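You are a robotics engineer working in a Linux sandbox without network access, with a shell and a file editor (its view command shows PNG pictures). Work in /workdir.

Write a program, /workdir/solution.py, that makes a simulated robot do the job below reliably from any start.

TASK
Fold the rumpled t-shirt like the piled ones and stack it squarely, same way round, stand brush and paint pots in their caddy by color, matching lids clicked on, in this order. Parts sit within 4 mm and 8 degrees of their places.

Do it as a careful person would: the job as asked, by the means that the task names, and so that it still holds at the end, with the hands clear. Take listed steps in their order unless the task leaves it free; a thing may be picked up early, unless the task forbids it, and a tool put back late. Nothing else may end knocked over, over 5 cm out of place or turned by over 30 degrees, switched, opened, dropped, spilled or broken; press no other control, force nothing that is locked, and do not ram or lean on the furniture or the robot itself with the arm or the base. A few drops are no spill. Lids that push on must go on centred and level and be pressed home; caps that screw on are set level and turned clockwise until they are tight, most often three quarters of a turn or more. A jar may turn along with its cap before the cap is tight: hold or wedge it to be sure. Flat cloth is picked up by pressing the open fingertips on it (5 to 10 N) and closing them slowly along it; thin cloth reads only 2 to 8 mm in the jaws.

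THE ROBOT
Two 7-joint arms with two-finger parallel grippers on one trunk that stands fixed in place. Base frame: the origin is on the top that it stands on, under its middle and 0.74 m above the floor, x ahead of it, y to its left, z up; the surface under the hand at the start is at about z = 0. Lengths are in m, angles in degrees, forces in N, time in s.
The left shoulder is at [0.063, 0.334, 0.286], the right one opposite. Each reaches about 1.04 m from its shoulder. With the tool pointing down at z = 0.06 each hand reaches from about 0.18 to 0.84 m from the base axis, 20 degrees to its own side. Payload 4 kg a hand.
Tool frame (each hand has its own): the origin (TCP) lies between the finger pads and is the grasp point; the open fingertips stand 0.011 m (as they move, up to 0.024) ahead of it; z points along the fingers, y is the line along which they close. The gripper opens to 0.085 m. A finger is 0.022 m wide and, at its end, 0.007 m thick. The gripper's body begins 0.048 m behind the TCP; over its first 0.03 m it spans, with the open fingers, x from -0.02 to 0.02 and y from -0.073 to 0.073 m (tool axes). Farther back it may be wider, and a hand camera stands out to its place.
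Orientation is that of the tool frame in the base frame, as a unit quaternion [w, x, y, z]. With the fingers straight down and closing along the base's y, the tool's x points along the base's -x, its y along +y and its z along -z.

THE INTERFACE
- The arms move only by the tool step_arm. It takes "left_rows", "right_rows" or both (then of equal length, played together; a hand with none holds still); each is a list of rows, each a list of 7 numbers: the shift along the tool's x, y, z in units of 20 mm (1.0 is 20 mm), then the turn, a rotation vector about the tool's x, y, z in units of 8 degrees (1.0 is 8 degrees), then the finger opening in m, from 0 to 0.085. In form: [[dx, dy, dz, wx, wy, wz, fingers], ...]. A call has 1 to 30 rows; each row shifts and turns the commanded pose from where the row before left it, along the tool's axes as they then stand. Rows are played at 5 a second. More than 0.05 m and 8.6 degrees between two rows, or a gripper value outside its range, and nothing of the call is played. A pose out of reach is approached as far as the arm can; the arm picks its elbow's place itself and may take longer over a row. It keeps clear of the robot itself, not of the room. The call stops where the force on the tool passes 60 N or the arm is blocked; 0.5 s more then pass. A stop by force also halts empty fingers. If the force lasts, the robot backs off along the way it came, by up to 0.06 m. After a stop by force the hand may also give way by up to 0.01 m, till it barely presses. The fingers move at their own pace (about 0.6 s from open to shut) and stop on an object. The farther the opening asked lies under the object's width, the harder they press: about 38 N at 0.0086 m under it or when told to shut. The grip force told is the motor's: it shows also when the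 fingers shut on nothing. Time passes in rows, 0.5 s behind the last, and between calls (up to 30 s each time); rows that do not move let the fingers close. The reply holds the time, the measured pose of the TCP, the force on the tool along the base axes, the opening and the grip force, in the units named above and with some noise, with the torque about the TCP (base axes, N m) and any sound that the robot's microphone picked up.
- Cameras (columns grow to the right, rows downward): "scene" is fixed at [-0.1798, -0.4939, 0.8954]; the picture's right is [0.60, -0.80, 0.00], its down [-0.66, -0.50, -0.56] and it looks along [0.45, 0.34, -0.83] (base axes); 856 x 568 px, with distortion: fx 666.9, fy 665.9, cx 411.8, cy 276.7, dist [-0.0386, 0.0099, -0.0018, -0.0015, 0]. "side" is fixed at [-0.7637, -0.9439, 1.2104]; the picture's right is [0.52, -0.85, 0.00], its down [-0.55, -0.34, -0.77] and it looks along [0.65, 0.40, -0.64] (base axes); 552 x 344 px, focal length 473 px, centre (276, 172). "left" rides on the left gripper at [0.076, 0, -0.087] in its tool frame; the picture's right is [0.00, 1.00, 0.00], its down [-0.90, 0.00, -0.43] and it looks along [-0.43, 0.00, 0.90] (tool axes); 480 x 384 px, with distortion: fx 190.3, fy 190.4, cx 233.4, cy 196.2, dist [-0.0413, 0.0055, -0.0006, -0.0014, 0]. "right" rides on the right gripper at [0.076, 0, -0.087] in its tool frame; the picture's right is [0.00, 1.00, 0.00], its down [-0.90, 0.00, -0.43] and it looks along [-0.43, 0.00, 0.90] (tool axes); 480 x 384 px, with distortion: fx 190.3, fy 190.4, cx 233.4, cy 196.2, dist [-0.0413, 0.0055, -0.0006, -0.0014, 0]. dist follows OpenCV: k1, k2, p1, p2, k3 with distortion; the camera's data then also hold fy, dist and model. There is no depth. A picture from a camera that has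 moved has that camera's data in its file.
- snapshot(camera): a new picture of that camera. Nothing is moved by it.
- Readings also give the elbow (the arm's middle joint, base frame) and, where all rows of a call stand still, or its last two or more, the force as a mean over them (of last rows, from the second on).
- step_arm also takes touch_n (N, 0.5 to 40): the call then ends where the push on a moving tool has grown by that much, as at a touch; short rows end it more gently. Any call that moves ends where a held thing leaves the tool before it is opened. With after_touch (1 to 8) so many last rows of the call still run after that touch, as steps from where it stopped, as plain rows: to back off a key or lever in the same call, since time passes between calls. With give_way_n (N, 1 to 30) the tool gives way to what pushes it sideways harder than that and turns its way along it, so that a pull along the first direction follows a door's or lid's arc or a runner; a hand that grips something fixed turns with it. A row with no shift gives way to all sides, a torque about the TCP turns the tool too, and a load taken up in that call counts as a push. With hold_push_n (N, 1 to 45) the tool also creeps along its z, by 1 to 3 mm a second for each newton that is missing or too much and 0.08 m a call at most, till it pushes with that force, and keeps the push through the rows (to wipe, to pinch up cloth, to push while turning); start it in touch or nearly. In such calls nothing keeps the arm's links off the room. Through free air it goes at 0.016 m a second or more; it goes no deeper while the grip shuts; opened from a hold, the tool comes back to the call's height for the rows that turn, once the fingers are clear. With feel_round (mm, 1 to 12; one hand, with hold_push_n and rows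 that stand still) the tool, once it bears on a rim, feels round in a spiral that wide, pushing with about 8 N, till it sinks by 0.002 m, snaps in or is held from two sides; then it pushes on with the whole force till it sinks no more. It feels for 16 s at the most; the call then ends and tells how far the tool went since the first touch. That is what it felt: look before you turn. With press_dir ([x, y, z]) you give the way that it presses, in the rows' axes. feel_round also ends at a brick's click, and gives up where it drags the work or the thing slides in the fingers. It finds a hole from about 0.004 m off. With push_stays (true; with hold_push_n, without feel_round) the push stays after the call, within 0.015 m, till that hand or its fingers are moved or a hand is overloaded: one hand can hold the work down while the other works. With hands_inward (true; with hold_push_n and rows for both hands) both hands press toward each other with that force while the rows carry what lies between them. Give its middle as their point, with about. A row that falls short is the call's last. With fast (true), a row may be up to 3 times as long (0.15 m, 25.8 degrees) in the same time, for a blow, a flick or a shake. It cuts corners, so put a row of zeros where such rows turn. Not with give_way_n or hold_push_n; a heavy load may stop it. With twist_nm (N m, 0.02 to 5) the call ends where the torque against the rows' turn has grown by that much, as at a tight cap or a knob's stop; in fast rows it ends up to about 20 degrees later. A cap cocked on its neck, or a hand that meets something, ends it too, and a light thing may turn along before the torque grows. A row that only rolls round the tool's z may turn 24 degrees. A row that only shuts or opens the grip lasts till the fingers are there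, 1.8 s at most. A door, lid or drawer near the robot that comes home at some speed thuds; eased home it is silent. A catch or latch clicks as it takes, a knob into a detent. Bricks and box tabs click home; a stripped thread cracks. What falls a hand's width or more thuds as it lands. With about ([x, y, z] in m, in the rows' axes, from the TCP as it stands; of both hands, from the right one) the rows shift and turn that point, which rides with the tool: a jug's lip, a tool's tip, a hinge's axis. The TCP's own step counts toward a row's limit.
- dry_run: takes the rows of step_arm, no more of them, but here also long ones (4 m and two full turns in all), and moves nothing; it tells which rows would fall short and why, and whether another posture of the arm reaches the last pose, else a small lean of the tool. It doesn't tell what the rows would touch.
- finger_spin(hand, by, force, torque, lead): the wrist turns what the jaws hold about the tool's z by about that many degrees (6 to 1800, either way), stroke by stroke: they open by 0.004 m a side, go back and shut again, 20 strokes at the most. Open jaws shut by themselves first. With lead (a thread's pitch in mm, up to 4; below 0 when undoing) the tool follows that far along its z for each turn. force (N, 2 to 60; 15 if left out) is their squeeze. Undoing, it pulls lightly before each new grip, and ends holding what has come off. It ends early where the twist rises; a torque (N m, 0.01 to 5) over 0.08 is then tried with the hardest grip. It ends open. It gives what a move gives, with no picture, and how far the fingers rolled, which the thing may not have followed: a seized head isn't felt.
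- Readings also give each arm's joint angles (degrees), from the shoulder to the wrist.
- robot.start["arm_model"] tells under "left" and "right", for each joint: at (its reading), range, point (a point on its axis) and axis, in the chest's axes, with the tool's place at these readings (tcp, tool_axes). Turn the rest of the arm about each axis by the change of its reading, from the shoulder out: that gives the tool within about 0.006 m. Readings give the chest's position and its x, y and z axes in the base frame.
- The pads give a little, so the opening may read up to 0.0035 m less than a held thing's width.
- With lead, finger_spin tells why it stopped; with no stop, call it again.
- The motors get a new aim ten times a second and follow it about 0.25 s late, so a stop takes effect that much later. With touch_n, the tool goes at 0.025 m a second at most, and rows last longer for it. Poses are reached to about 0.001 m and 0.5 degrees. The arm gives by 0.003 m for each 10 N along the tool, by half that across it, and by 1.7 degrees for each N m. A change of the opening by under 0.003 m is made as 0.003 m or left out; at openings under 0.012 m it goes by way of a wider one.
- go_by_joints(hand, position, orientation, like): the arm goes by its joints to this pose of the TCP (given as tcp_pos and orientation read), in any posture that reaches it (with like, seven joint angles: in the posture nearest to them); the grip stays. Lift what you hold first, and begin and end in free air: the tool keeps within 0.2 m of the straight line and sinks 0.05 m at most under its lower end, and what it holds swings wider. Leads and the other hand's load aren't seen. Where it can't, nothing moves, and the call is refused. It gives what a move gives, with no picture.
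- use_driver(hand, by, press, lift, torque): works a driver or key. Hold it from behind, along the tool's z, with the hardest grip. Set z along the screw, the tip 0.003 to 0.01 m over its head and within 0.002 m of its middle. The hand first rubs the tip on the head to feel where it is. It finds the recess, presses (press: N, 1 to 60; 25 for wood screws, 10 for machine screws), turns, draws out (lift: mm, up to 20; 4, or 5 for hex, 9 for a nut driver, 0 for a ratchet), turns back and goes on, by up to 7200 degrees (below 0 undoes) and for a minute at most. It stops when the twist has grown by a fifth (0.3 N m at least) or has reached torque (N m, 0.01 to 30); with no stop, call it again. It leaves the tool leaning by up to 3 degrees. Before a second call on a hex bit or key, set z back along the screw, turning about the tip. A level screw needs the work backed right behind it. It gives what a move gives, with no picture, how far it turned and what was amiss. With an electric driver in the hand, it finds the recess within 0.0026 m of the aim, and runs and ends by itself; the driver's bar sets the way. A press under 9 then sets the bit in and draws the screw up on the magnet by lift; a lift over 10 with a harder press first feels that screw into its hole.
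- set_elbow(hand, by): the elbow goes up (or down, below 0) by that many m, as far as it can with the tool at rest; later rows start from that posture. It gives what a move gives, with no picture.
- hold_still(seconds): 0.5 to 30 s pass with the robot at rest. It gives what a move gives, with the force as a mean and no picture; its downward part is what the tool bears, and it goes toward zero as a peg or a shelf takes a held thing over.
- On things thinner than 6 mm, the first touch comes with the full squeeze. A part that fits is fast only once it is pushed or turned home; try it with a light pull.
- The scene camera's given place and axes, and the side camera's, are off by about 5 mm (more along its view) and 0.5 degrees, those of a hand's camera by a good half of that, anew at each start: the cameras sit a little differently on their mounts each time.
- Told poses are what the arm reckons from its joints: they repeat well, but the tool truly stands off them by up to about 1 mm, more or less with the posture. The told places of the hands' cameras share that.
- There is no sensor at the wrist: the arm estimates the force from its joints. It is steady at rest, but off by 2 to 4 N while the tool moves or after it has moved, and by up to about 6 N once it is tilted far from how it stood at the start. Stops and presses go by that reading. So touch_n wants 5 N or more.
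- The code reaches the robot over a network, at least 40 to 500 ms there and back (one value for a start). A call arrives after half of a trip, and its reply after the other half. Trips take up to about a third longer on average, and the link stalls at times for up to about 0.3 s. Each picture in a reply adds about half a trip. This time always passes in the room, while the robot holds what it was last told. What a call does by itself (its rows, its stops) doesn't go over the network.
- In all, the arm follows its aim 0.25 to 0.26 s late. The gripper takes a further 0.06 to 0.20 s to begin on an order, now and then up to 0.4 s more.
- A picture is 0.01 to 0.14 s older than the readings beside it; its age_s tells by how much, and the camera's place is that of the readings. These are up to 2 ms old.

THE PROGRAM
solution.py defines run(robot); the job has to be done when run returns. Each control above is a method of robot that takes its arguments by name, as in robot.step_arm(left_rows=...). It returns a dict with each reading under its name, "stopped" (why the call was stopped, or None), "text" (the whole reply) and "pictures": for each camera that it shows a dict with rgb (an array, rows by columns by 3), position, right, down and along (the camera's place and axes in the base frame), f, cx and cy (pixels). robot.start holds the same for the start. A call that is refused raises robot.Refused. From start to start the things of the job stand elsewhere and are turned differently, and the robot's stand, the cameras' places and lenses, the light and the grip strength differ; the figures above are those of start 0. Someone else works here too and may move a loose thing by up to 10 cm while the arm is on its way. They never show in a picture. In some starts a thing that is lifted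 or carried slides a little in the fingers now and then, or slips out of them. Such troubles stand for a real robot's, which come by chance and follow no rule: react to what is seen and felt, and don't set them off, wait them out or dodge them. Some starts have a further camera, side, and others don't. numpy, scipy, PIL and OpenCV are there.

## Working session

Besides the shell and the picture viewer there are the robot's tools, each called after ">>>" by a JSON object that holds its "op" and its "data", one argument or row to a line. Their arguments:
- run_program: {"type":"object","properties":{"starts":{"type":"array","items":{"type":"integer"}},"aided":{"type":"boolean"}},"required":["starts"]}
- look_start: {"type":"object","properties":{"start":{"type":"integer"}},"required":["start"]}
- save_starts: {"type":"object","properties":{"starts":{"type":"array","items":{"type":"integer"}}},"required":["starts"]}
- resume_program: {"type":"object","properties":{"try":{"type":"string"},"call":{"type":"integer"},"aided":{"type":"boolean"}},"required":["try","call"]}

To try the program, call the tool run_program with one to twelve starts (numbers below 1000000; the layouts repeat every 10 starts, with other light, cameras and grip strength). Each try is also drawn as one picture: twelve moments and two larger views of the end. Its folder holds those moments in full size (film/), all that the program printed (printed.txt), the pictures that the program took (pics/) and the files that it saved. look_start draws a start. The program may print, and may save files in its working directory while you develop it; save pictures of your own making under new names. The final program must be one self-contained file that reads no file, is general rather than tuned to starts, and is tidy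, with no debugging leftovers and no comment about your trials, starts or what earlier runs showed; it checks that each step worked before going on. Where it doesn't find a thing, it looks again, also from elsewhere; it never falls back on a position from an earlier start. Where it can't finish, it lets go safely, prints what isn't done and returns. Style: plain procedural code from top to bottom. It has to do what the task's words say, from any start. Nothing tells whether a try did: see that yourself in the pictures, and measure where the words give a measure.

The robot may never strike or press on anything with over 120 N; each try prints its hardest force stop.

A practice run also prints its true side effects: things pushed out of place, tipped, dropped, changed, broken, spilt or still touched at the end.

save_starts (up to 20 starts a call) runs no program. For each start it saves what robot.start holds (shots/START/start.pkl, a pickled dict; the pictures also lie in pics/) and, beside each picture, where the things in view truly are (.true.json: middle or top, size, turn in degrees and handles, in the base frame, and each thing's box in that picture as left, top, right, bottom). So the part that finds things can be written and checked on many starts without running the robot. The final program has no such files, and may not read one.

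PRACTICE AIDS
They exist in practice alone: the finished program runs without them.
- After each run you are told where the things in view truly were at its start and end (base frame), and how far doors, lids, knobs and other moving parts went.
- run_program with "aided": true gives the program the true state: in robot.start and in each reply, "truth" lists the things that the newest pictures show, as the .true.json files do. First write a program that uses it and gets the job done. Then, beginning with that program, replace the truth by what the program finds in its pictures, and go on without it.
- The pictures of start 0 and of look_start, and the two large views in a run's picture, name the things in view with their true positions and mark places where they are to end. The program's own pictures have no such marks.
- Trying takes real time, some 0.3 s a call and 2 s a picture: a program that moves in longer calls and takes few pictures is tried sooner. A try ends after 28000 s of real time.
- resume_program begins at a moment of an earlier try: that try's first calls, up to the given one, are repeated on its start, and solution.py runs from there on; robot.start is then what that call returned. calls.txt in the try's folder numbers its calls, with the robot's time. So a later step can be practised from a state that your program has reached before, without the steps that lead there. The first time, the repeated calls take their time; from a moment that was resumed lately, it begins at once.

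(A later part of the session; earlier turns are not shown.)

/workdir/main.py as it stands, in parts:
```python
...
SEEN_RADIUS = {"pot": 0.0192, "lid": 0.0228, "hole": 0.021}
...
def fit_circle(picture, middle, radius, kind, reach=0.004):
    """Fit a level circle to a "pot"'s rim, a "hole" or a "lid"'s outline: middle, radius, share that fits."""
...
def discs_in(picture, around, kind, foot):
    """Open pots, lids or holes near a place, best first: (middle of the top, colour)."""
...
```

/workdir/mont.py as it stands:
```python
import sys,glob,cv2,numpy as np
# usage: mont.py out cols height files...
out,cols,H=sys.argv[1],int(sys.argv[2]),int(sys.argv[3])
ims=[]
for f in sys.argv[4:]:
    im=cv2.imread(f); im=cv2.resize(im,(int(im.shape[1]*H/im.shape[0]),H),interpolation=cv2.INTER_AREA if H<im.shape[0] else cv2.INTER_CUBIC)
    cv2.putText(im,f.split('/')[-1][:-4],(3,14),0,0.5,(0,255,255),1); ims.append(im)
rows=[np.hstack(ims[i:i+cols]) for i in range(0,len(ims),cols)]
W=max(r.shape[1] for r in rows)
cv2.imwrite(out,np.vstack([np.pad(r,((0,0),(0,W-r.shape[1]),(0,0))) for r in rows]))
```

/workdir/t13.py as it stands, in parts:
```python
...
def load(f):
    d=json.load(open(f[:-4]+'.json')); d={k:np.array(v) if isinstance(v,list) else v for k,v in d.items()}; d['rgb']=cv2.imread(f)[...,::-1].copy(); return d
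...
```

View /workdir/v/a.png

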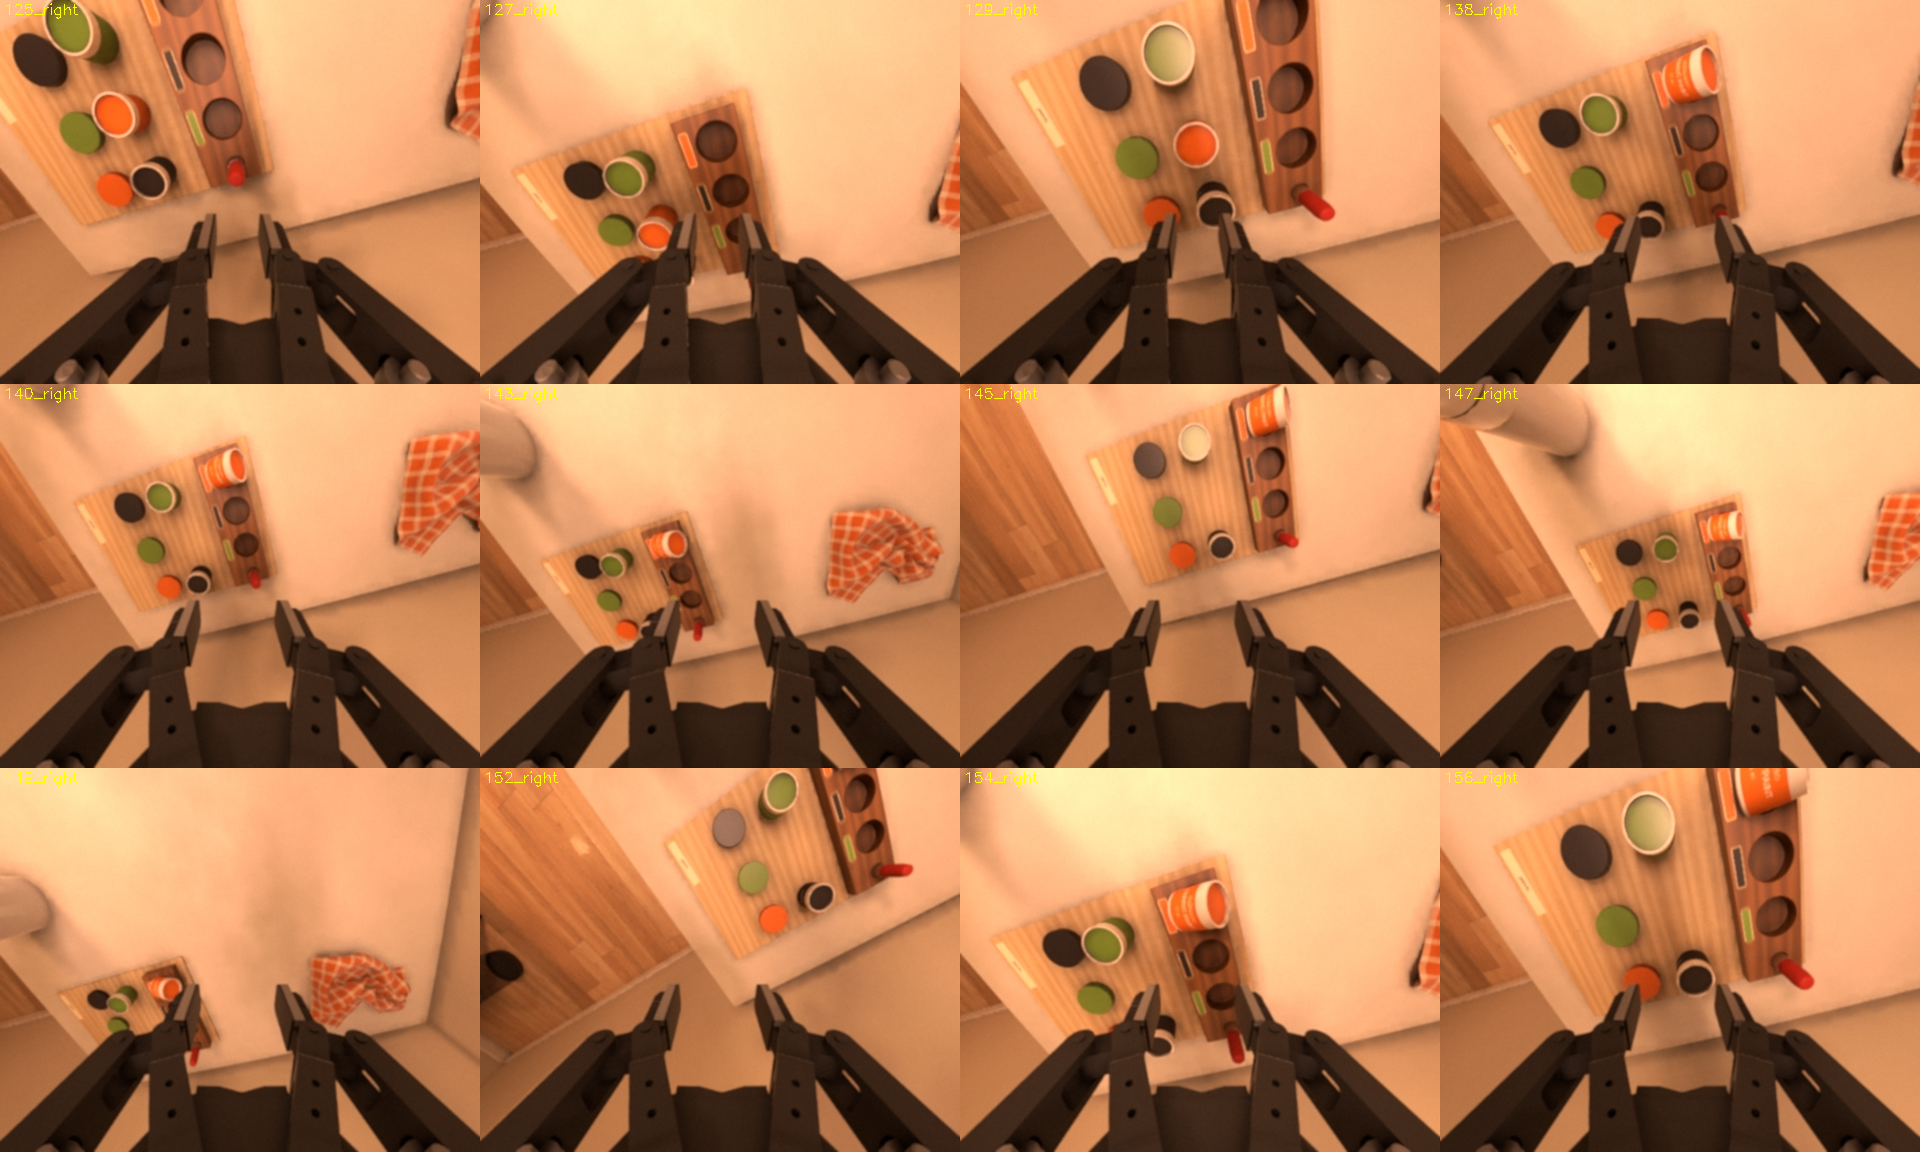

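View /workdir/v/b.png

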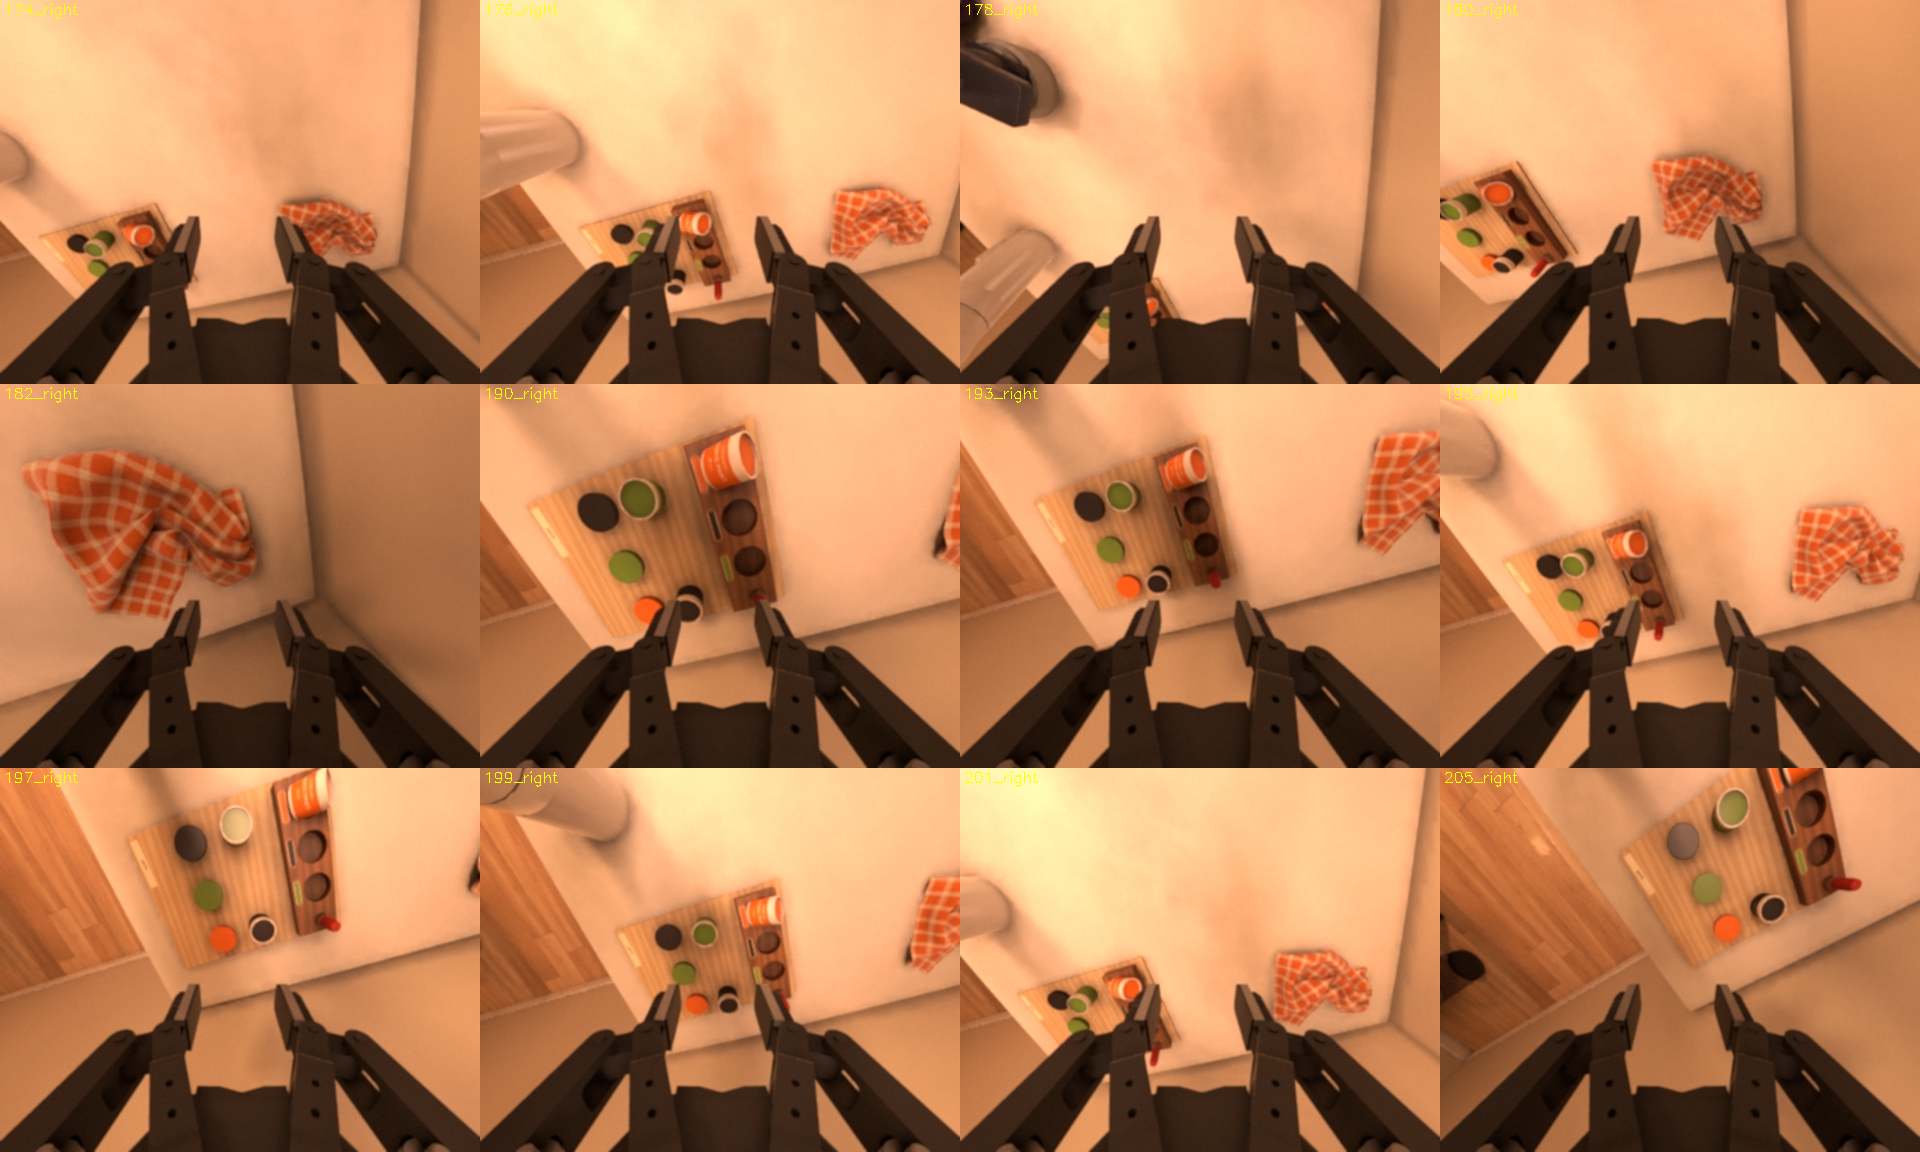

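```bash
cd /workdir; for s in 209 214; do P=runs/059_start$s/pics; python3 mont.py v/s$s.png 8 200 $(ls $P/*_right.png | tail -n +9); done; for s in 207 212; do P=runs/059_start$s/pics; python3 mont.py v/s$s.png 8 200 $(ls $P/*_right.png | tail -n +9); done
```

```text
(no output)
```

View /workdir/v/s209.png

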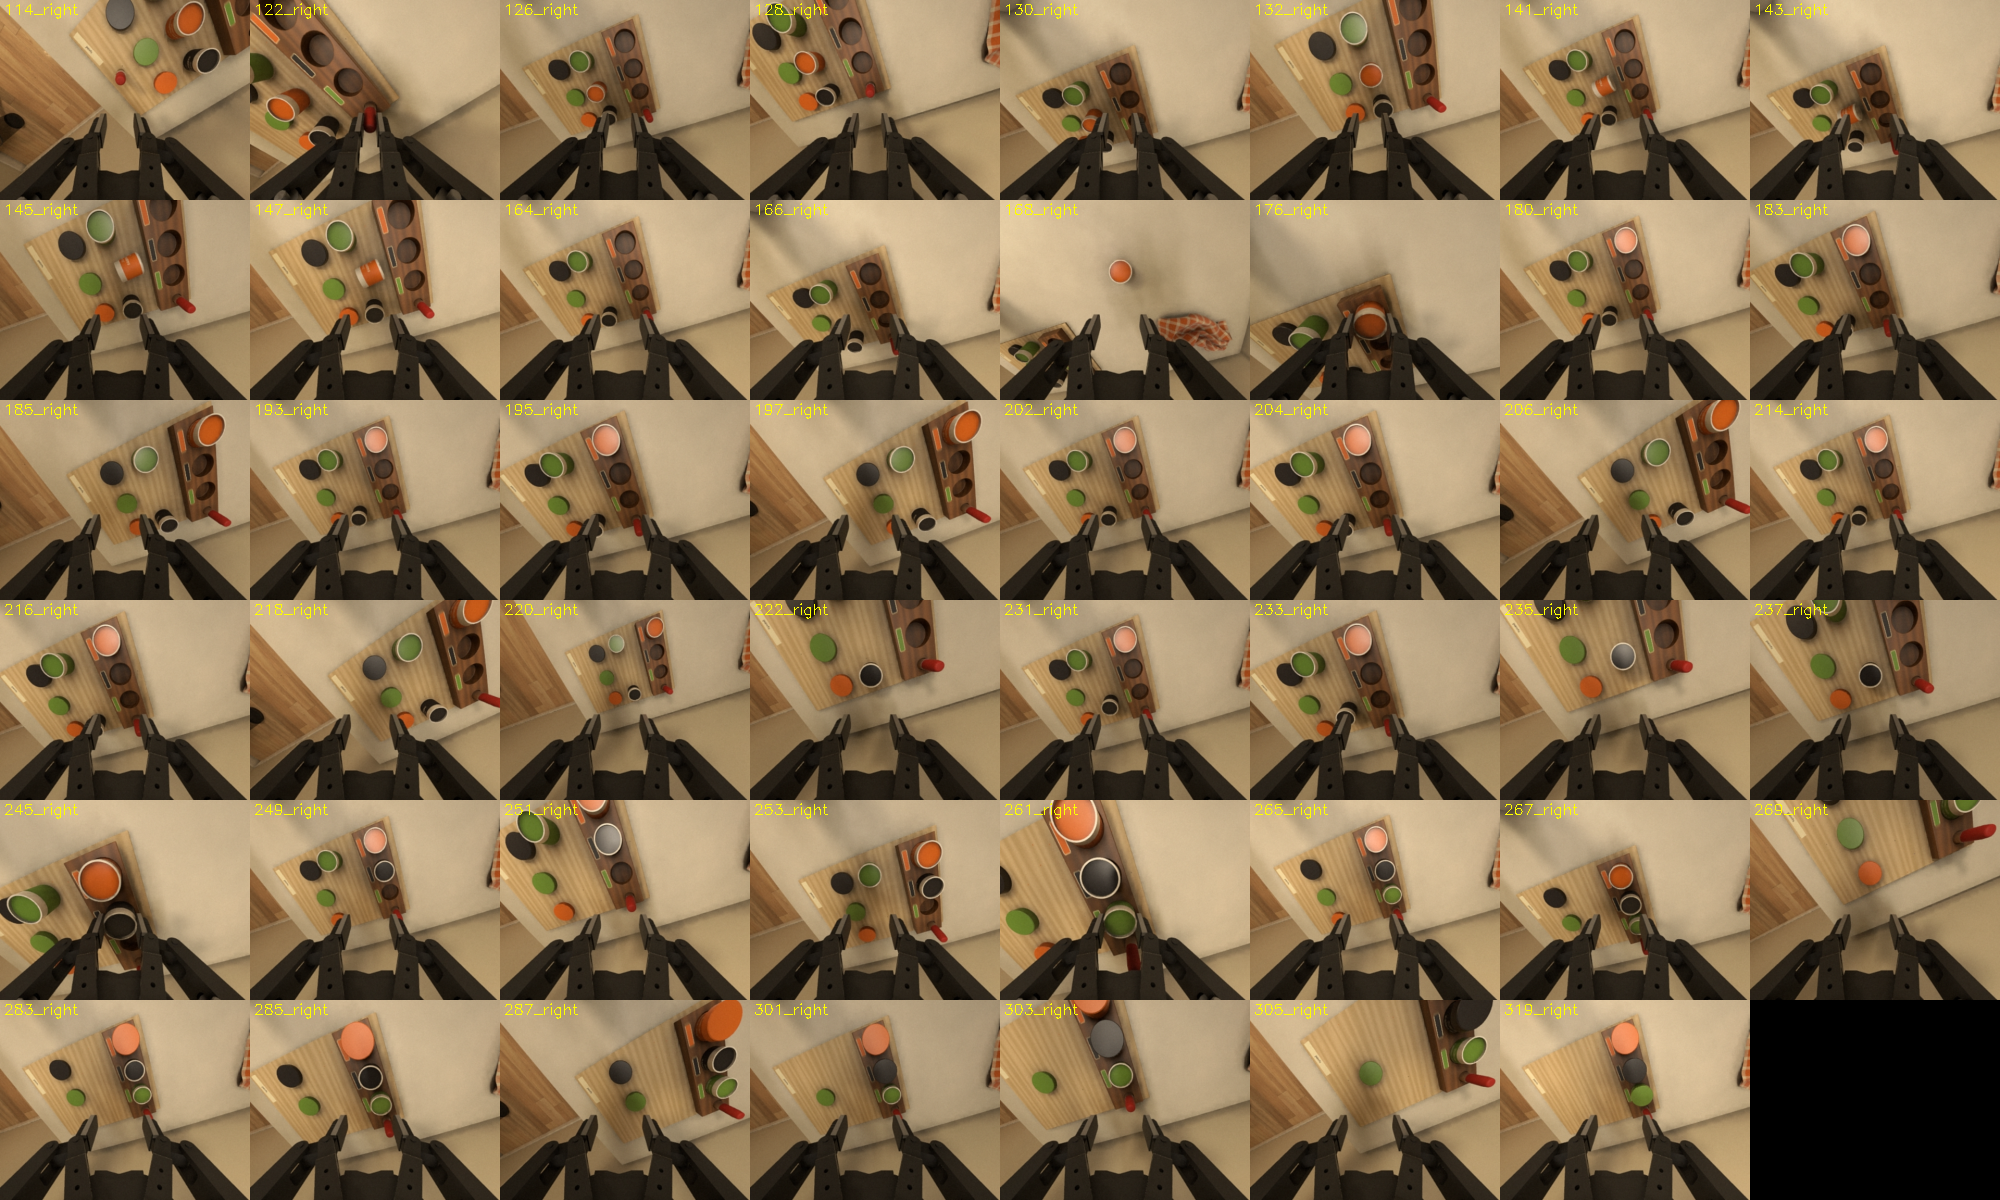

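View /workdir/v/s214.png

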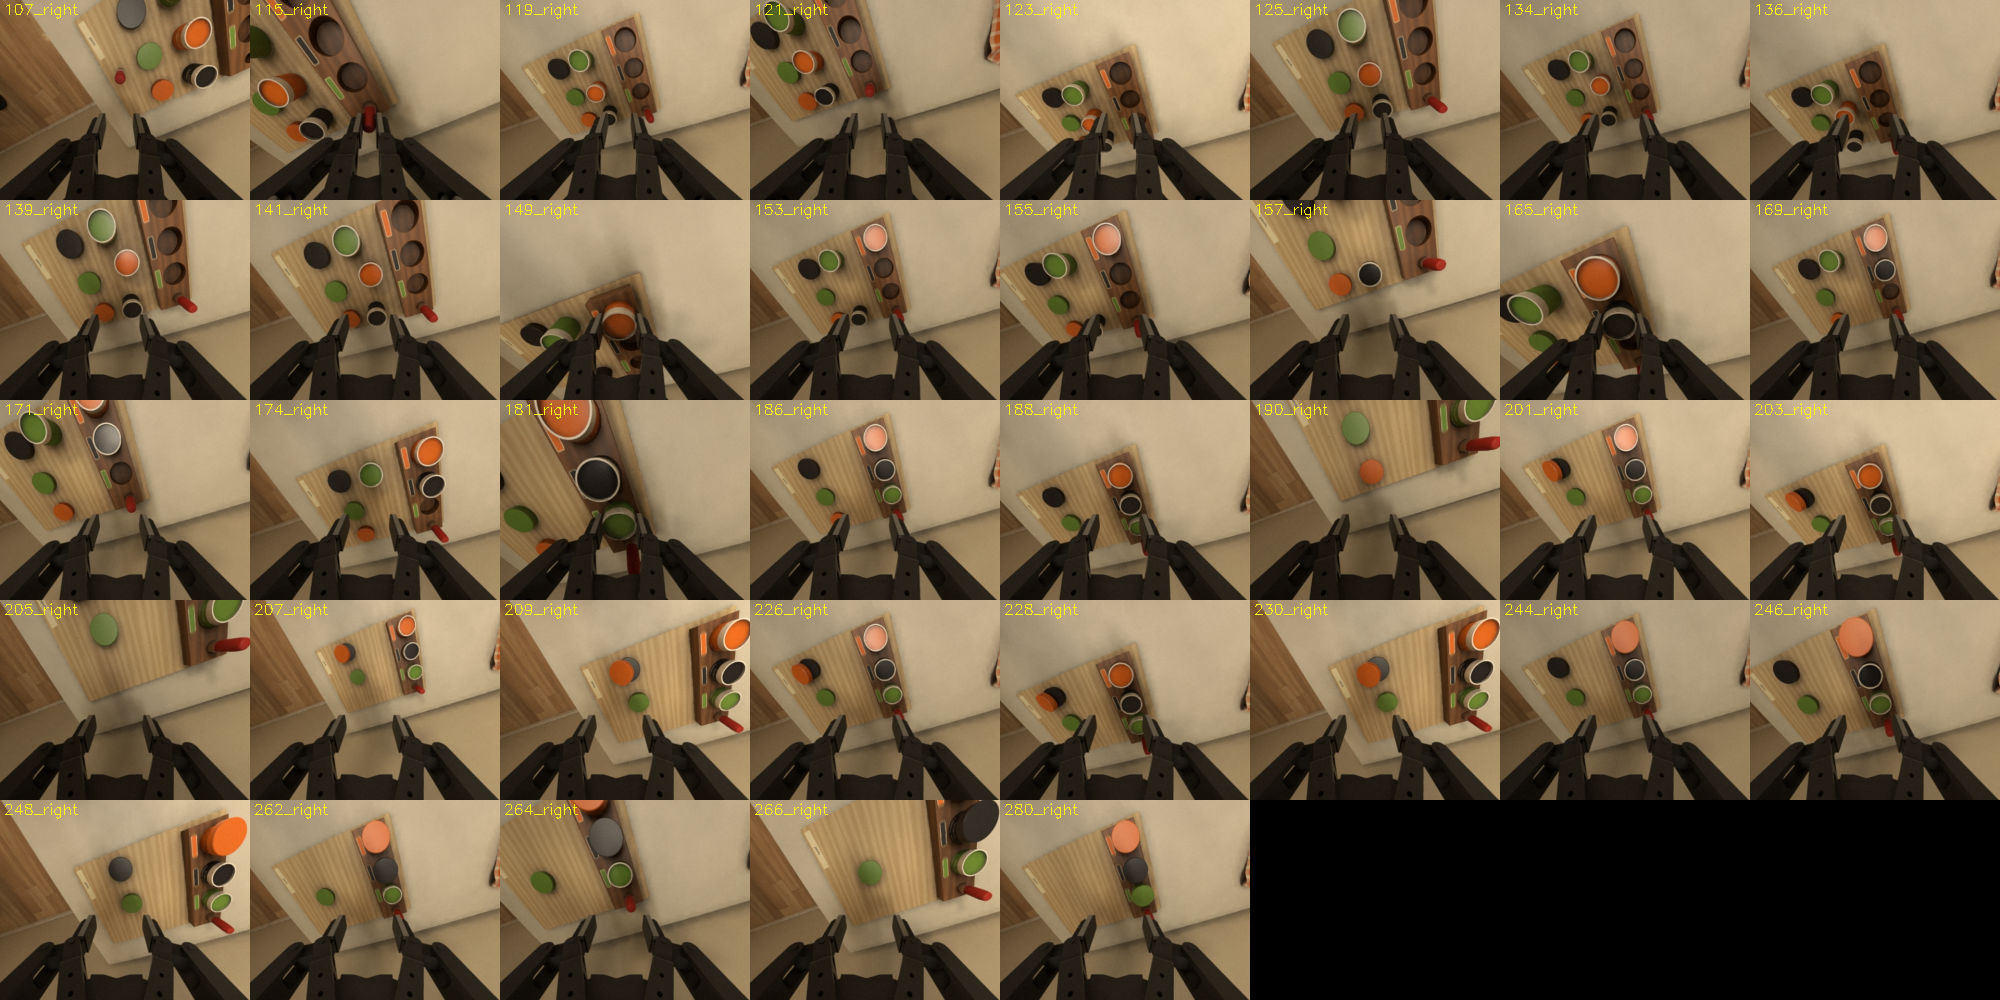

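View /workdir/v/s212.png

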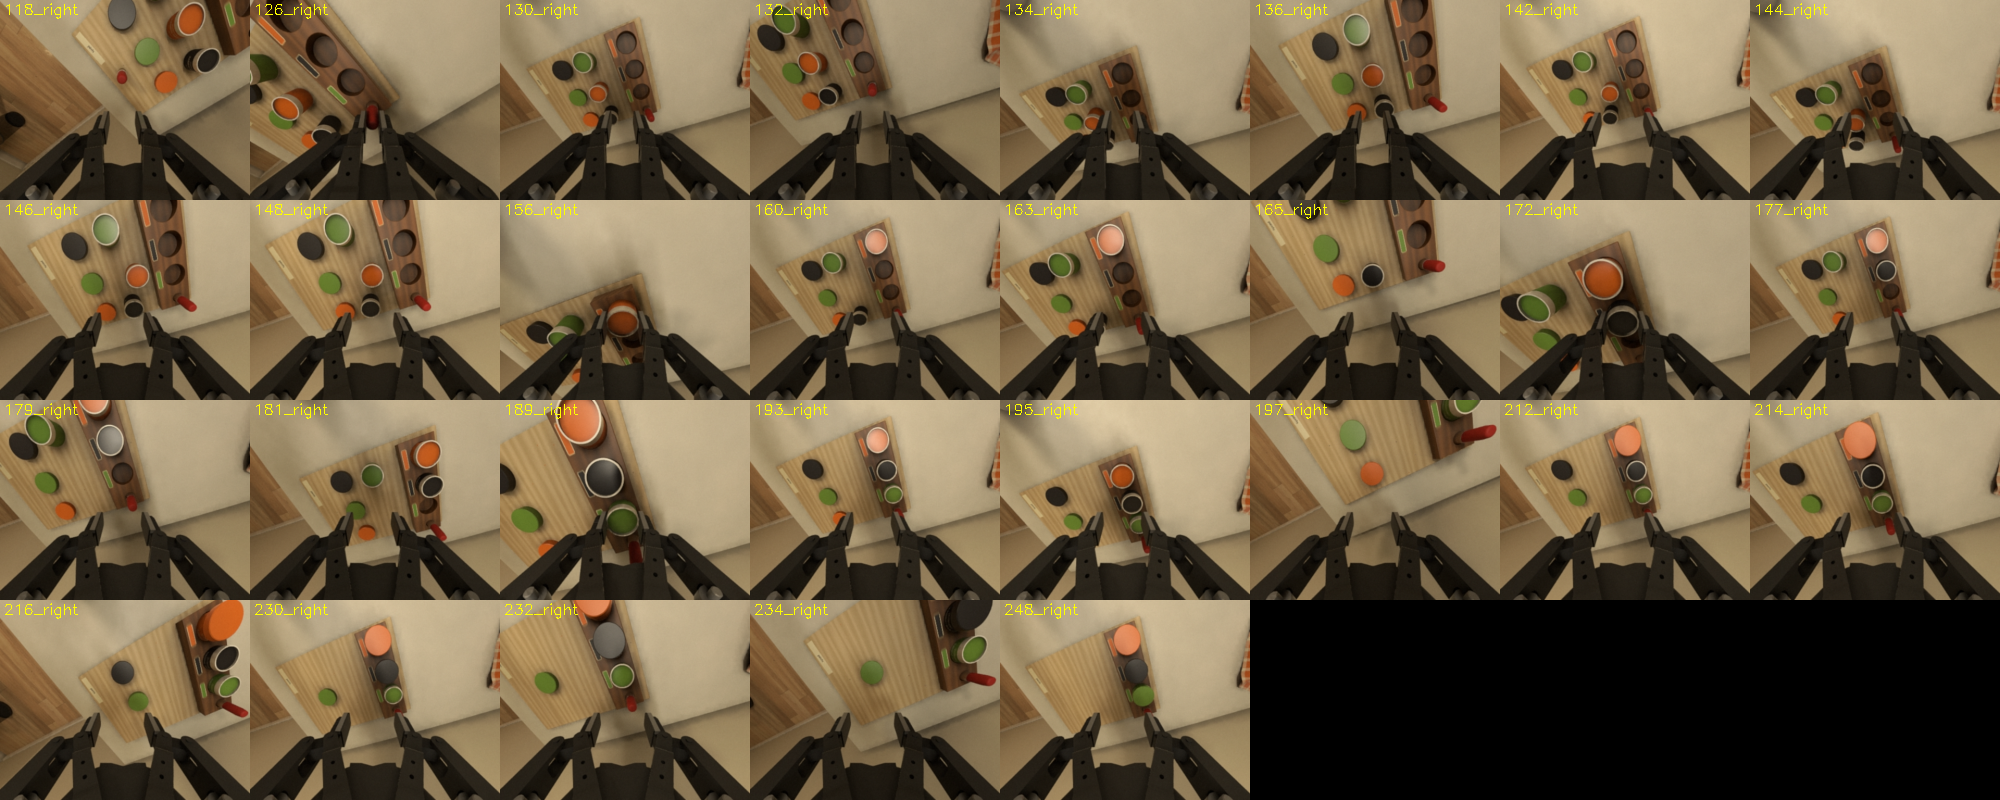

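```bash
cd /workdir; cat t13.py; cat paint.py; cat full.py; cat spy.py | head -80; sed -n 140,200p runs/059_start209/calls.txt | awk '{printf "%s:%s:%s  ", $1,$2,substr($4,1,4)}'
```

```text
import sys,glob,json,cv2,numpy as np
from main import *
def load(f):
    d=json.load(open(f[:-4]+'.json')); d={k:np.array(v) if isinstance(v,list) else v for k,v in d.items()}; d['rgb']=cv2.imread(f)[...,::-1].copy(); return d
if __name__=='__main__':
  for run in sys.argv[1:]:
    for f in sorted(glob.glob(f'runs/{run}/pics/*left.png'))[3:9]:
        p=load(f); ps=pieces_in(p,p['position'][:2],0.004)
        if not ps: continue
        s=max(ps,key=lambda q:len(q['points'])); P=s['points']; l,a,c=hem_of(P); fr=frame_of(P,a,c); al,ac=in_frame(P,fr).T
        print(run,f[-14:],'like %.3f area %.4f len %.3f %.3f reach %.3f %.3f print %.4f dir %.1f'%(l,area(P),al.min(),al.max(),ac.max(),-ac.min(),area(s['print']),fr[1]))
import sys; sys.path.insert(0,'/workdir')
from devinit import *
trace(M,'is_seated','after_slide','find_thing','take','target_for','calibrate_camera','put_back','press_lid','lying_in','stand_up','grip')
def dropper(thing,f,tilt=None):
    real=M.carry; done=[]
    def carry(kind,number,held,target):
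        if (kind,number)!=thing or done: return real(kind,number,held,target)
        done.append(1); mv=M.move
        def move(hand,up,over,**k):
            M.move=mv; now=pose_of(hand); mid=over.copy()
            for i in (0,1,3,4,5): mid[i]=now[i]+f*(over[i]-now[i])
            if tilt is not None:
                mid[4:6]=toward(mid[3]+tilt[0])*tilt[1]; mid[2]=now[2]+0.02; up=up.copy(); up[2]=mid[2]+0.02
            nxt=mid.copy(); nxt[:2]+=toward(heading(over[:2]-now[:2]))*0.012*(tilt is None); nxt[6]=2*RADIUS[kind]+0.012
            mv(hand,up,mid,nxt,**k); log('DROPPED',thing,f,mid[:2],'goal',over[:2]); mv(hand,way(opening=0.06)); job['opening'][hand]=0.06
            mv(hand,way(z=0.15),way(lean=(0,0)))
            return False
        M.move=move
        return real(kind,number,held,target)
    M.carry=carry
def run(robot):
    robot=Spy(robot)
    def fold():
        find_wall(); move('left',way((0.25,0.3),z=0.3,yaw=135))
    M.fold_shirt=fold
    VARY(startno()); M.run(robot)
trace(M,'turn_over','is_overturned')
def flipper(number,to=None):
    """dev: before the lids are done, turn one over (and lay it at a place in the caddy's axes)"""
    real=M.close_pots
    def close():
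        M.take('lid',number); job['last seen']['lid',number]=M.turn_over()
        if to is not None:
            test=M.is_overturned; M.is_overturned=lambda *a: False
            held=M.take('lid',number); M.is_overturned=test
            M.carry('lid',number,held,at_height(from_frame(to,job['caddy']),0.008)); M.lower(0.03); M.let_go()
        log('FLIPPED',number); real()
    M.close_pots=close
import sys; sys.path.insert(0,'/workdir')
from devinit import *
trace(M,'wall_in','frame_of','frame_of_pile','size_of','is_oblong','lies_well','fetch_back','pinch_crease','draw_onto_pile','hang_and_lay','hang_by_one','is_seated','after_slide','find_thing','take','target_for','calibrate_camera','put_back','press_lid')
def run(robot):
    robot=Spy(robot); viz.hook(M,robot); VARY(startno())
    M.run(robot)
"""dev only: log the robot's calls"""
import numpy as np, time, builtins, os
np.set_printoptions(precision=4, suppress=True, linewidth=220)
def log(*a):
    with open('log.txt','a') as f: builtins.print(*a,file=f)
def startno(): return int(os.getcwd().split('start')[-1].split('_')[0])
class Capped(Exception): pass
class Spy:
    cap=1e9
    def __init__(s,r): s.r=r; s.start=r.start; s.Refused=r.Refused; s.n=0; s.truth=r.start.get('truth'); s.t0=time.time()
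    def __getattr__(s,name):
        f=getattr(s.r,name)
        def g(**k):
            try: r=f(**k)
            except s.Refused as e: log('REFUSED',name,e); raise
            s.n+=1
            if r.get('time_s',0)-s.start['time_s']>s.cap: raise Capped
            if r.get('truth'): s.truth=r['truth']
            if name=='snapshot': log(f'#{s.n} snap',k['camera']); return r
            if name=='dry_run': log(f'#{s.n} dry',r['text'][:150]); return r
            o={a:b for a,b in k.items() if 'rows' not in a and a not in('position','orientation','like','press_dir')}
            hs=[h for h in('left','right') if h+'_rows' in k or k.get('hand')==h] or ['left','right']
            extra=[l.replace('hand out of reach, approached as far as the arm can','SHORT')[:200] for l in r['text'].split('\n') if not l.startswith(('left_','right_','chest','time_s','stop')) and 'allow a turn' not in l]
            log(f"#{s.n} t={r['time_s']} rt={time.time()-s.t0:.0f}",o or '',*[f"{h[0]}{r[h+'_tcp_pos']} F{r[h+'_wrist_force']} o={r[h+'_opening']}/{r[h+'_gripper_force']} q3={r[h+'_joint angles'][2]:.0f} ev={(r[h+'_elbow'][0]+r[h+'_elbow'][1])*.707:.2f}" for h in hs],'STOP '+r['stopped'].replace('the force on the tool changed by as much as was asked','touch').split(';')[0][:100] if r['stopped'] else '',extra or '')
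            return r
        return g
    def thing(s,name):
        for t in s.truth or []:
            if t['name']==name: return t
def trace(M,*names):
    import functools
    for n in names:
        def mk(f,n):
            def g(*a,**k):
                r=f(*a,**k)
                sh=lambda x: '<pic>' if isinstance(x,dict) else f'<{x.shape}>' if isinstance(x,np.ndarray) and x.size>12 else '('+', '.join(map(sh,x))+')' if isinstance(x,(tuple,list)) else f'{x:.4f}' if isinstance(x,float) else str(x).replace('\n','')
                log(n.upper(),*map(sh,a),'->',sh(r)); return r
            return g
        setattr(M,n,mk(getattr(M,n),n))
140:286.9:step  141:288.7:step  142:290.4:step  143:293.7:step  144:294.5:step  145:297.3:step  146:297.4:snap  147:298.4:step  148:299.4:step  149:300.7:step  150:300.7:snap  151:302.2:step  152:302.3:snap  153:303.9:step  154:303.9:snap  155:310.8:step  156:312.8:step  157:315.1:step  158:316.1:step  159:322.7:step  160:323.7:step  161:323.7:snap  162:325.1:step  163:325.1:snap  164:327.5:step  165:327.8:snap  166:330.9:step  167:333.1:step  168:334.3:step  169:336.1:step  170:336.1:snap  171:337.4:step  172:337.5:snap  173:339.3:step  174:339.3:snap  175:341.6:step  176:344.4:step  177:345.6:step  178:347.0:step  179:348.2:step  180:349.9:step  181:350.0:snap  182:351.3:step  183:351.3:snap  184:353.1:step  185:353.2:snap  186:354.9:step  187:354.9:snap  188:356.6:step  189:356.7:snap  190:358.4:step  191:359.9:step  192:361.8:step  193:363.3:step  194:364.5:step  195:365.2:step  196:366.0:step  197:366.1:snap  198:367.4:step  199:367.5:snap  200:369.7:step  
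```

```bash
cd /workdir; cat > t27.py <<'E'
import sys,glob
from t13 import *
np.set_printoptions(precision=3,suppress=True,linewidth=200)
run=sys.argv[1]
for n in sys.argv[2:]:
    p=load(f'runs/{run}/pics/{n}_right.png')
    for kind in('pot','lid'):
        for top,col in discs_in(p,p['position'][:2],kind,0.006):
            m,r,s=fit_circle(p,top,SEEN_RADIUS[kind],kind)
            print(n,kind,top,col.round(),'r %.3f share %.2f'%(r/SEEN_RADIUS[kind],s))
E
python3 t27.py 059_start209 183 185 197 206 218 220 222; python3 mont.py v/a.png 3 500 runs/059_start209/pics/{185,197,206}_right.png
```

```text
183 pot [ 0.234 -0.458  0.05 ] [78. 95. 31.] r 1.016 share 1.00
183 pot [ 0.305 -0.387  0.05 ] [214. 127.  86.] r 1.051 share 1.00
183 lid [ 0.188 -0.504  0.018] [39. 32. 24.] r 1.012 share 0.75
183 lid [ 0.217 -0.469  0.018] [ 83. 100.  33.] r 1.007 share 0.72
183 lid [ 0.242 -0.559  0.018] [ 95. 111.  36.] r 1.003 share 1.00
183 lid [ 0.3   -0.386  0.018] [219. 134.  92.] r 1.051 share 0.65
183 lid [ 0.346 -0.429  0.018] [57. 39. 27.] r 0.969 share 0.83
185 pot [ 0.235 -0.457  0.05 ] [102. 116.  61.] r 1.010 share 1.00
185 pot [ 0.31  -0.385  0.05 ] [184.  82.  22.] r 1.037 share 1.00
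185 lid [ 0.328 -0.371  0.018] [190.  85.  23.] r 1.005 share 0.55
185 lid [ 0.243 -0.558  0.018] [82. 95. 30.] r 1.015 share 1.00
185 lid [ 0.189 -0.503  0.018] [43. 36. 29.] r 1.025 share 0.88
185 lid [ 0.241 -0.456  0.018] [108. 121.  65.] r 0.997 share 0.72
197 pot [ 0.236 -0.457  0.05 ] [101. 116.  55.] r 1.004 share 1.00
197 pot [ 0.31  -0.384  0.05 ] [193.  87.  23.] r 1.035 share 1.00
197 lid [ 0.33  -0.37   0.018] [200.  90.  24.] r 0.991 share 0.53
197 lid [ 0.243 -0.557  0.018] [71. 80. 27.] r 1.006 share 1.00
197 lid [ 0.189 -0.503  0.018] [43. 36. 29.] r 1.020 share 1.00
197 lid [ 0.243 -0.455  0.018] [106. 121.  58.] r 0.982 share 0.68
206 pot [ 0.235 -0.457  0.05 ] [ 97. 112.  50.] r 1.005 share 1.00
206 lid [ 0.243 -0.557  0.018] [72. 81. 28.] r 1.009 share 1.00
206 lid [ 0.244 -0.454  0.018] [100. 116.  53.] r 0.992 share 0.77
206 lid [ 0.189 -0.502  0.018] [53. 46. 40.] r 1.029 share 0.87
206 lid [ 0.311 -0.409  0.018] [72. 34. 10.] r 1.115 share 0.30
218 pot [ 0.236 -0.457  0.05 ] [ 96. 112.  49.] r 1.001 share 1.00
218 lid [ 0.243 -0.556  0.018] [83. 95. 35.] r 1.010 share 1.00
218 lid [ 0.244 -0.452  0.018] [100. 117.  52.] r 0.990 share 0.72
218 lid [ 0.191 -0.502  0.018] [65. 58. 50.] r 1.031 share 0.85
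220 pot [ 0.306 -0.386  0.05 ] [187.  90.  39.] r 1.024 share 1.00
220 pot [ 0.342 -0.56   0.05 ] [37. 29. 21.] r 1.004 share 1.00
220 pot [ 0.235 -0.458  0.05 ] [128. 133.  88.] r 1.006 share 1.00
220 lid [ 0.296 -0.612  0.018] [138.  59.  16.] r 1.012 share 1.00
220 lid [ 0.242 -0.558  0.018] [77. 89. 34.] r 1.015 share 1.00
220 lid [ 0.19  -0.503  0.018] [57. 50. 42.] r 1.016 share 0.82
220 lid [ 0.233 -0.455  0.018] [131. 137.  91.] r 0.965 share 0.58
220 lid [ 0.386 -0.468  0.018] [66. 46. 32.] r 1.010 share 0.62
220 lid [ 0.311 -0.377  0.018] [191.  92.  40.] r 0.912 share 0.82
220 lid [ 0.346 -0.427  0.018] [67. 51. 39.] r 1.018 share 0.63
222 pot [ 0.343 -0.559  0.05 ] [29. 24. 18.] r 1.003 share 1.00
222 lid [ 0.297 -0.611  0.018] [159.  70.  22.] r 1.014 share 0.92
222 lid [ 0.243 -0.557  0.018] [ 90. 106.  40.] r 1.010 share 0.95
222 lid [ 0.345 -0.565  0.018] [30. 25. 19.] r 0.916 share 1.00
```

View /workdir/v/a.png

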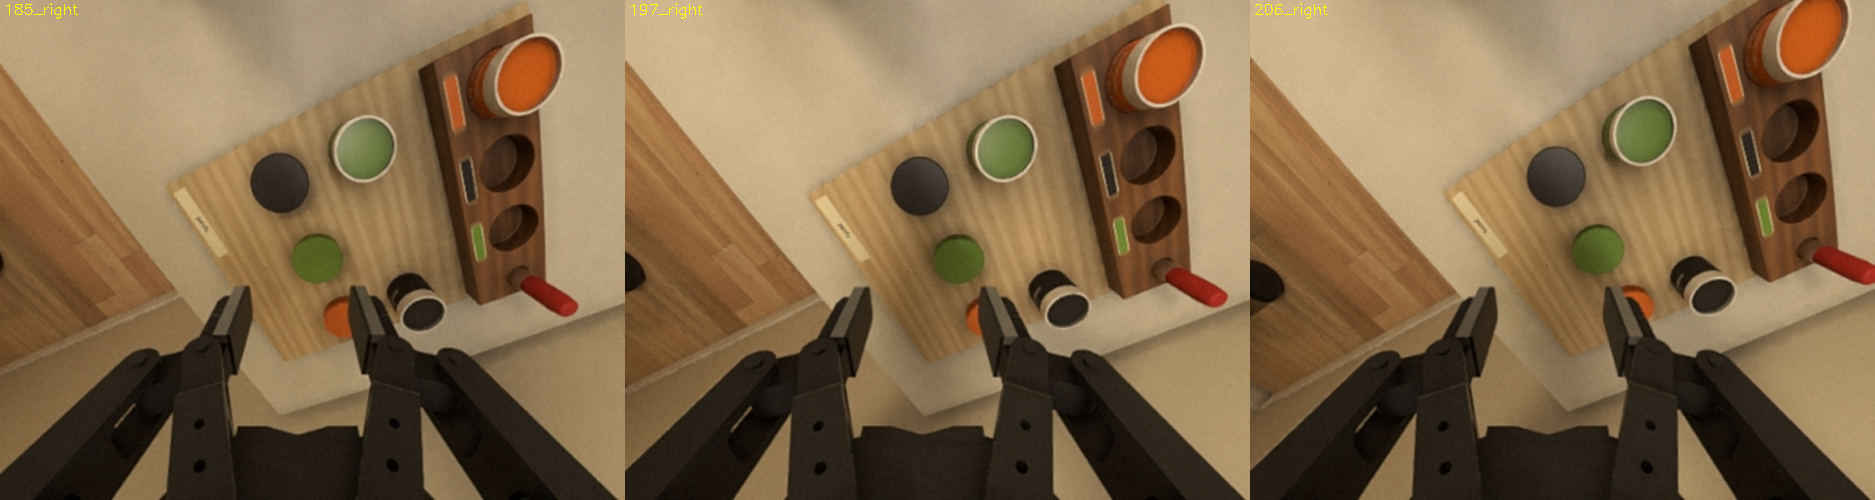

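```bash
cd /workdir; grep -l "left the" runs/*/log.txt | wc -l; for f in $(grep -l "left the" runs/0[3-5]*/log.txt); do echo $f; grep -B4 "left the" $f | grep -E "TAKE|left the" | cut -c1-170; done 2>/dev/null | head -120
```

```text
24
runs/037_start74/log.txt
#72 t=205.2 rt=1437 {'touch_n': 5} l[0.2501, 0.0752, 0.4201] F[-0.5, -0.4, -0.3] o=0.0048/28.0 q3=6 ev=0.28 r[0.543, -0.2183, 0.4187] F[0.6, 1.2, -0.8] o=0.0/21.9 q3=-12 
runs/039_start91/log.txt
#153 t=434.4 rt=3348 {'touch_n': 5.5} l[0.267, 0.0746, 0.4199] F[0.0, -0.5, 0.8] o=0.0/22.3 q3=20 ev=0.27 r[0.5414, -0.2105, 0.4202] F[-0.3, -0.2, -2.9] o=0.0036/7.8 q3=2
runs/045_start101/log.txt
#172 t=509.3 rt=3844 {'touch_n': 5.5} l[0.2627, 0.0757, 0.4192] F[-0.8, -1.9, 0.5] o=0.0/22.6 q3=37 ev=0.27 r[0.5437, -0.2049, 0.4202] F[-0.5, -0.5, -1.0] o=0.0035/9.8 q3
runs/045_start104/log.txt
TAKE pot 1 -> [0.0003 0.     0.0059]
#116 t=252.4 rt=1179  r[0.4152, -0.5245, 0.1006] F[-1.4, -0.3, -0.1] o=0.0/17.9 q3=-49 ev=-0.27 STOP stopped in row 4 (right hand): the held thing left the tool 
runs/051_start154/log.txt
TAKE pot 1 -> [0.0002 0.     0.0057]
#91 t=146.5 rt=197  r[0.4155, -0.4799, 0.1004] F[0.1, -0.3, -1.8] o=0.0/24.0 q3=-23 ev=-0.17 STOP stopped in row 6 (right hand): the held thing left the tool 
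runs/052_start156/log.txt
#61 t=96.4 rt=159  r[0.4697, -0.0838, 0.0829] F[-0.9, 0.8, 0.9] o=0.0/18.1 q3=-49 ev=-0.02 STOP stopped in row 5 (right hand): the held thing left the tool ['the left upp
TAKE pot 1 -> [ 0.0006 -0.      0.006 ]
#110 t=164.1 rt=259  r[0.4506, -0.4813, 0.0997] F[-1.5, -0.1, 1.5] o=0.0008/2.8 q3=-83 ev=-0.33 STOP stopped in row 4 (right hand): the held thing left the tool ['the lef
runs/052_start158/log.txt
TAKE pot 1 -> [-0.0001 -0.      0.0053]
#83 t=123.1 rt=231  r[0.4165, -0.4249, 0.0994] F[-0.7, 0.8, 0.2] o=0.0/25.8 q3=-3 ev=-0.11 STOP stopped in row 5 (right hand): the held thing left the tool 
runs/052_start160/log.txt
TAKE pot 0 -> [ 0.0005 -0.      0.0066]
#58 t=80.7 rt=157  r[0.3701, -0.3941, 0.1] F[0.1, -1.6, -0.9] o=0.0151/2.4 q3=-27 ev=-0.16 STOP stopped in row 4 (right hand): the held thing left the tool 
runs/053_start166/log.txt
#71 t=98.2 rt=169  r[0.424, -0.4784, 0.1191] F[-0.1, 0.2, -1.0] o=0.0/34.0 q3=12 ev=-0.10 STOP stopped in row 5 (right hand): the held thing left the tool 
runs/053_start169/log.txt
TAKE pot 1 -> [ 0.0005 -0.      0.0062]
#55 t=85.4 rt=140  r[0.3457, -0.4895, 0.1002] F[0.4, -0.1, -0.6] o=0.0/22.6 q3=-32 ev=-0.22 STOP stopped in row 6 (right hand): the held thing left the tool 
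runs/054_start168/log.txt
#43 t=81.8 rt=125  r[0.4502, -0.1283, 0.1268] F[0.5, -0.5, 1.4] o=0.0/28.3 q3=-2 ev=0.00 STOP stopped in row 5 (right hand): the held thing left the tool ['heard: thud']
runs/055_start179/log.txt
TAKE pot 2 -> [ 0.0017 -0.      0.0065]
#133 t=280.7 rt=1895  r[0.2843, -0.46, 0.126] F[-0.6, -0.3, 1.4] o=0.0/26.9 q3=-47 ev=-0.26 STOP stopped in row 5 (right hand): the held thing left the tool 
runs/055_start187/log.txt
TAKE pot 1 -> [ 0.0001 -0.      0.0061]
#120 t=276.5 rt=1875  r[0.3445, -0.4969, 0.0997] F[0.1, -1.8, 0.5] o=0.0/25.9 q3=-38 ev=-0.24 STOP stopped in row 5 (right hand): the held thing left the tool 
runs/056_start193/log.txt
TAKE brush 3 -> [-0.0001 -0.      0.0024]
#25 t=48.0 rt=70 {'touch_n': 7} r[0.4942, -0.4983, 0.106] F[1.1, 0.6, 2.2] o=0.0/32.0 q3=-20 ev=-0.15 STOP stopped in row 7 (right hand): the held thing left the tool 
TAKE lid 2 -> [0.0001 0.     0.0114]
#123 t=194.6 rt=302  r[0.3994, -0.5014, 0.0986] F[-1.0, -1.4, 0.8] o=0.0029/2.8 q3=-22 ev=-0.19 STOP stopped in row 8 (right hand): the held thing left the tool 
#150 t=230.5 rt=353  r[0.1871, -0.472, 0.0312] F[0.7, 3.3, 3.6] o=0.0056/28.5 q3=-15 ev=-0.28 STOP stopped in row 1 (right hand): the held thing left the tool 
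runs/057_start190/log.txt
TAKE pot 2 -> [-0.0003  0.      0.0056]
#83 t=128.5 rt=213  r[0.3413, -0.385, 0.1255] F[-2.8, -2.6, 0.0] o=0.0/17.8 q3=-28 ev=-0.17 STOP stopped in row 5 (right hand): the held thing left the tool 
TAKE lid 0 -> [ 0.0001 -0.      0.0109]
#162 t=279.8 rt=444  r[0.4265, -0.1728, 0.0929] F[-0.8, -1.4, -0.2] o=0.0/19.4 q3=-28 ev=-0.03 STOP stopped in row 8 (right hand): the held thing left the tool 
runs/057_start194/log.txt
TAKE lid 1 -> [ 0.0008 -0.      0.0118]
#85 t=127.2 rt=223  r[0.4238, -0.1225, 0.128] F[-0.8, 0.2, -0.6] o=0.0217/2.1 q3=-37 ev=-0.02 STOP stopped in row 23 (right hand): the held thing left the tool 
```

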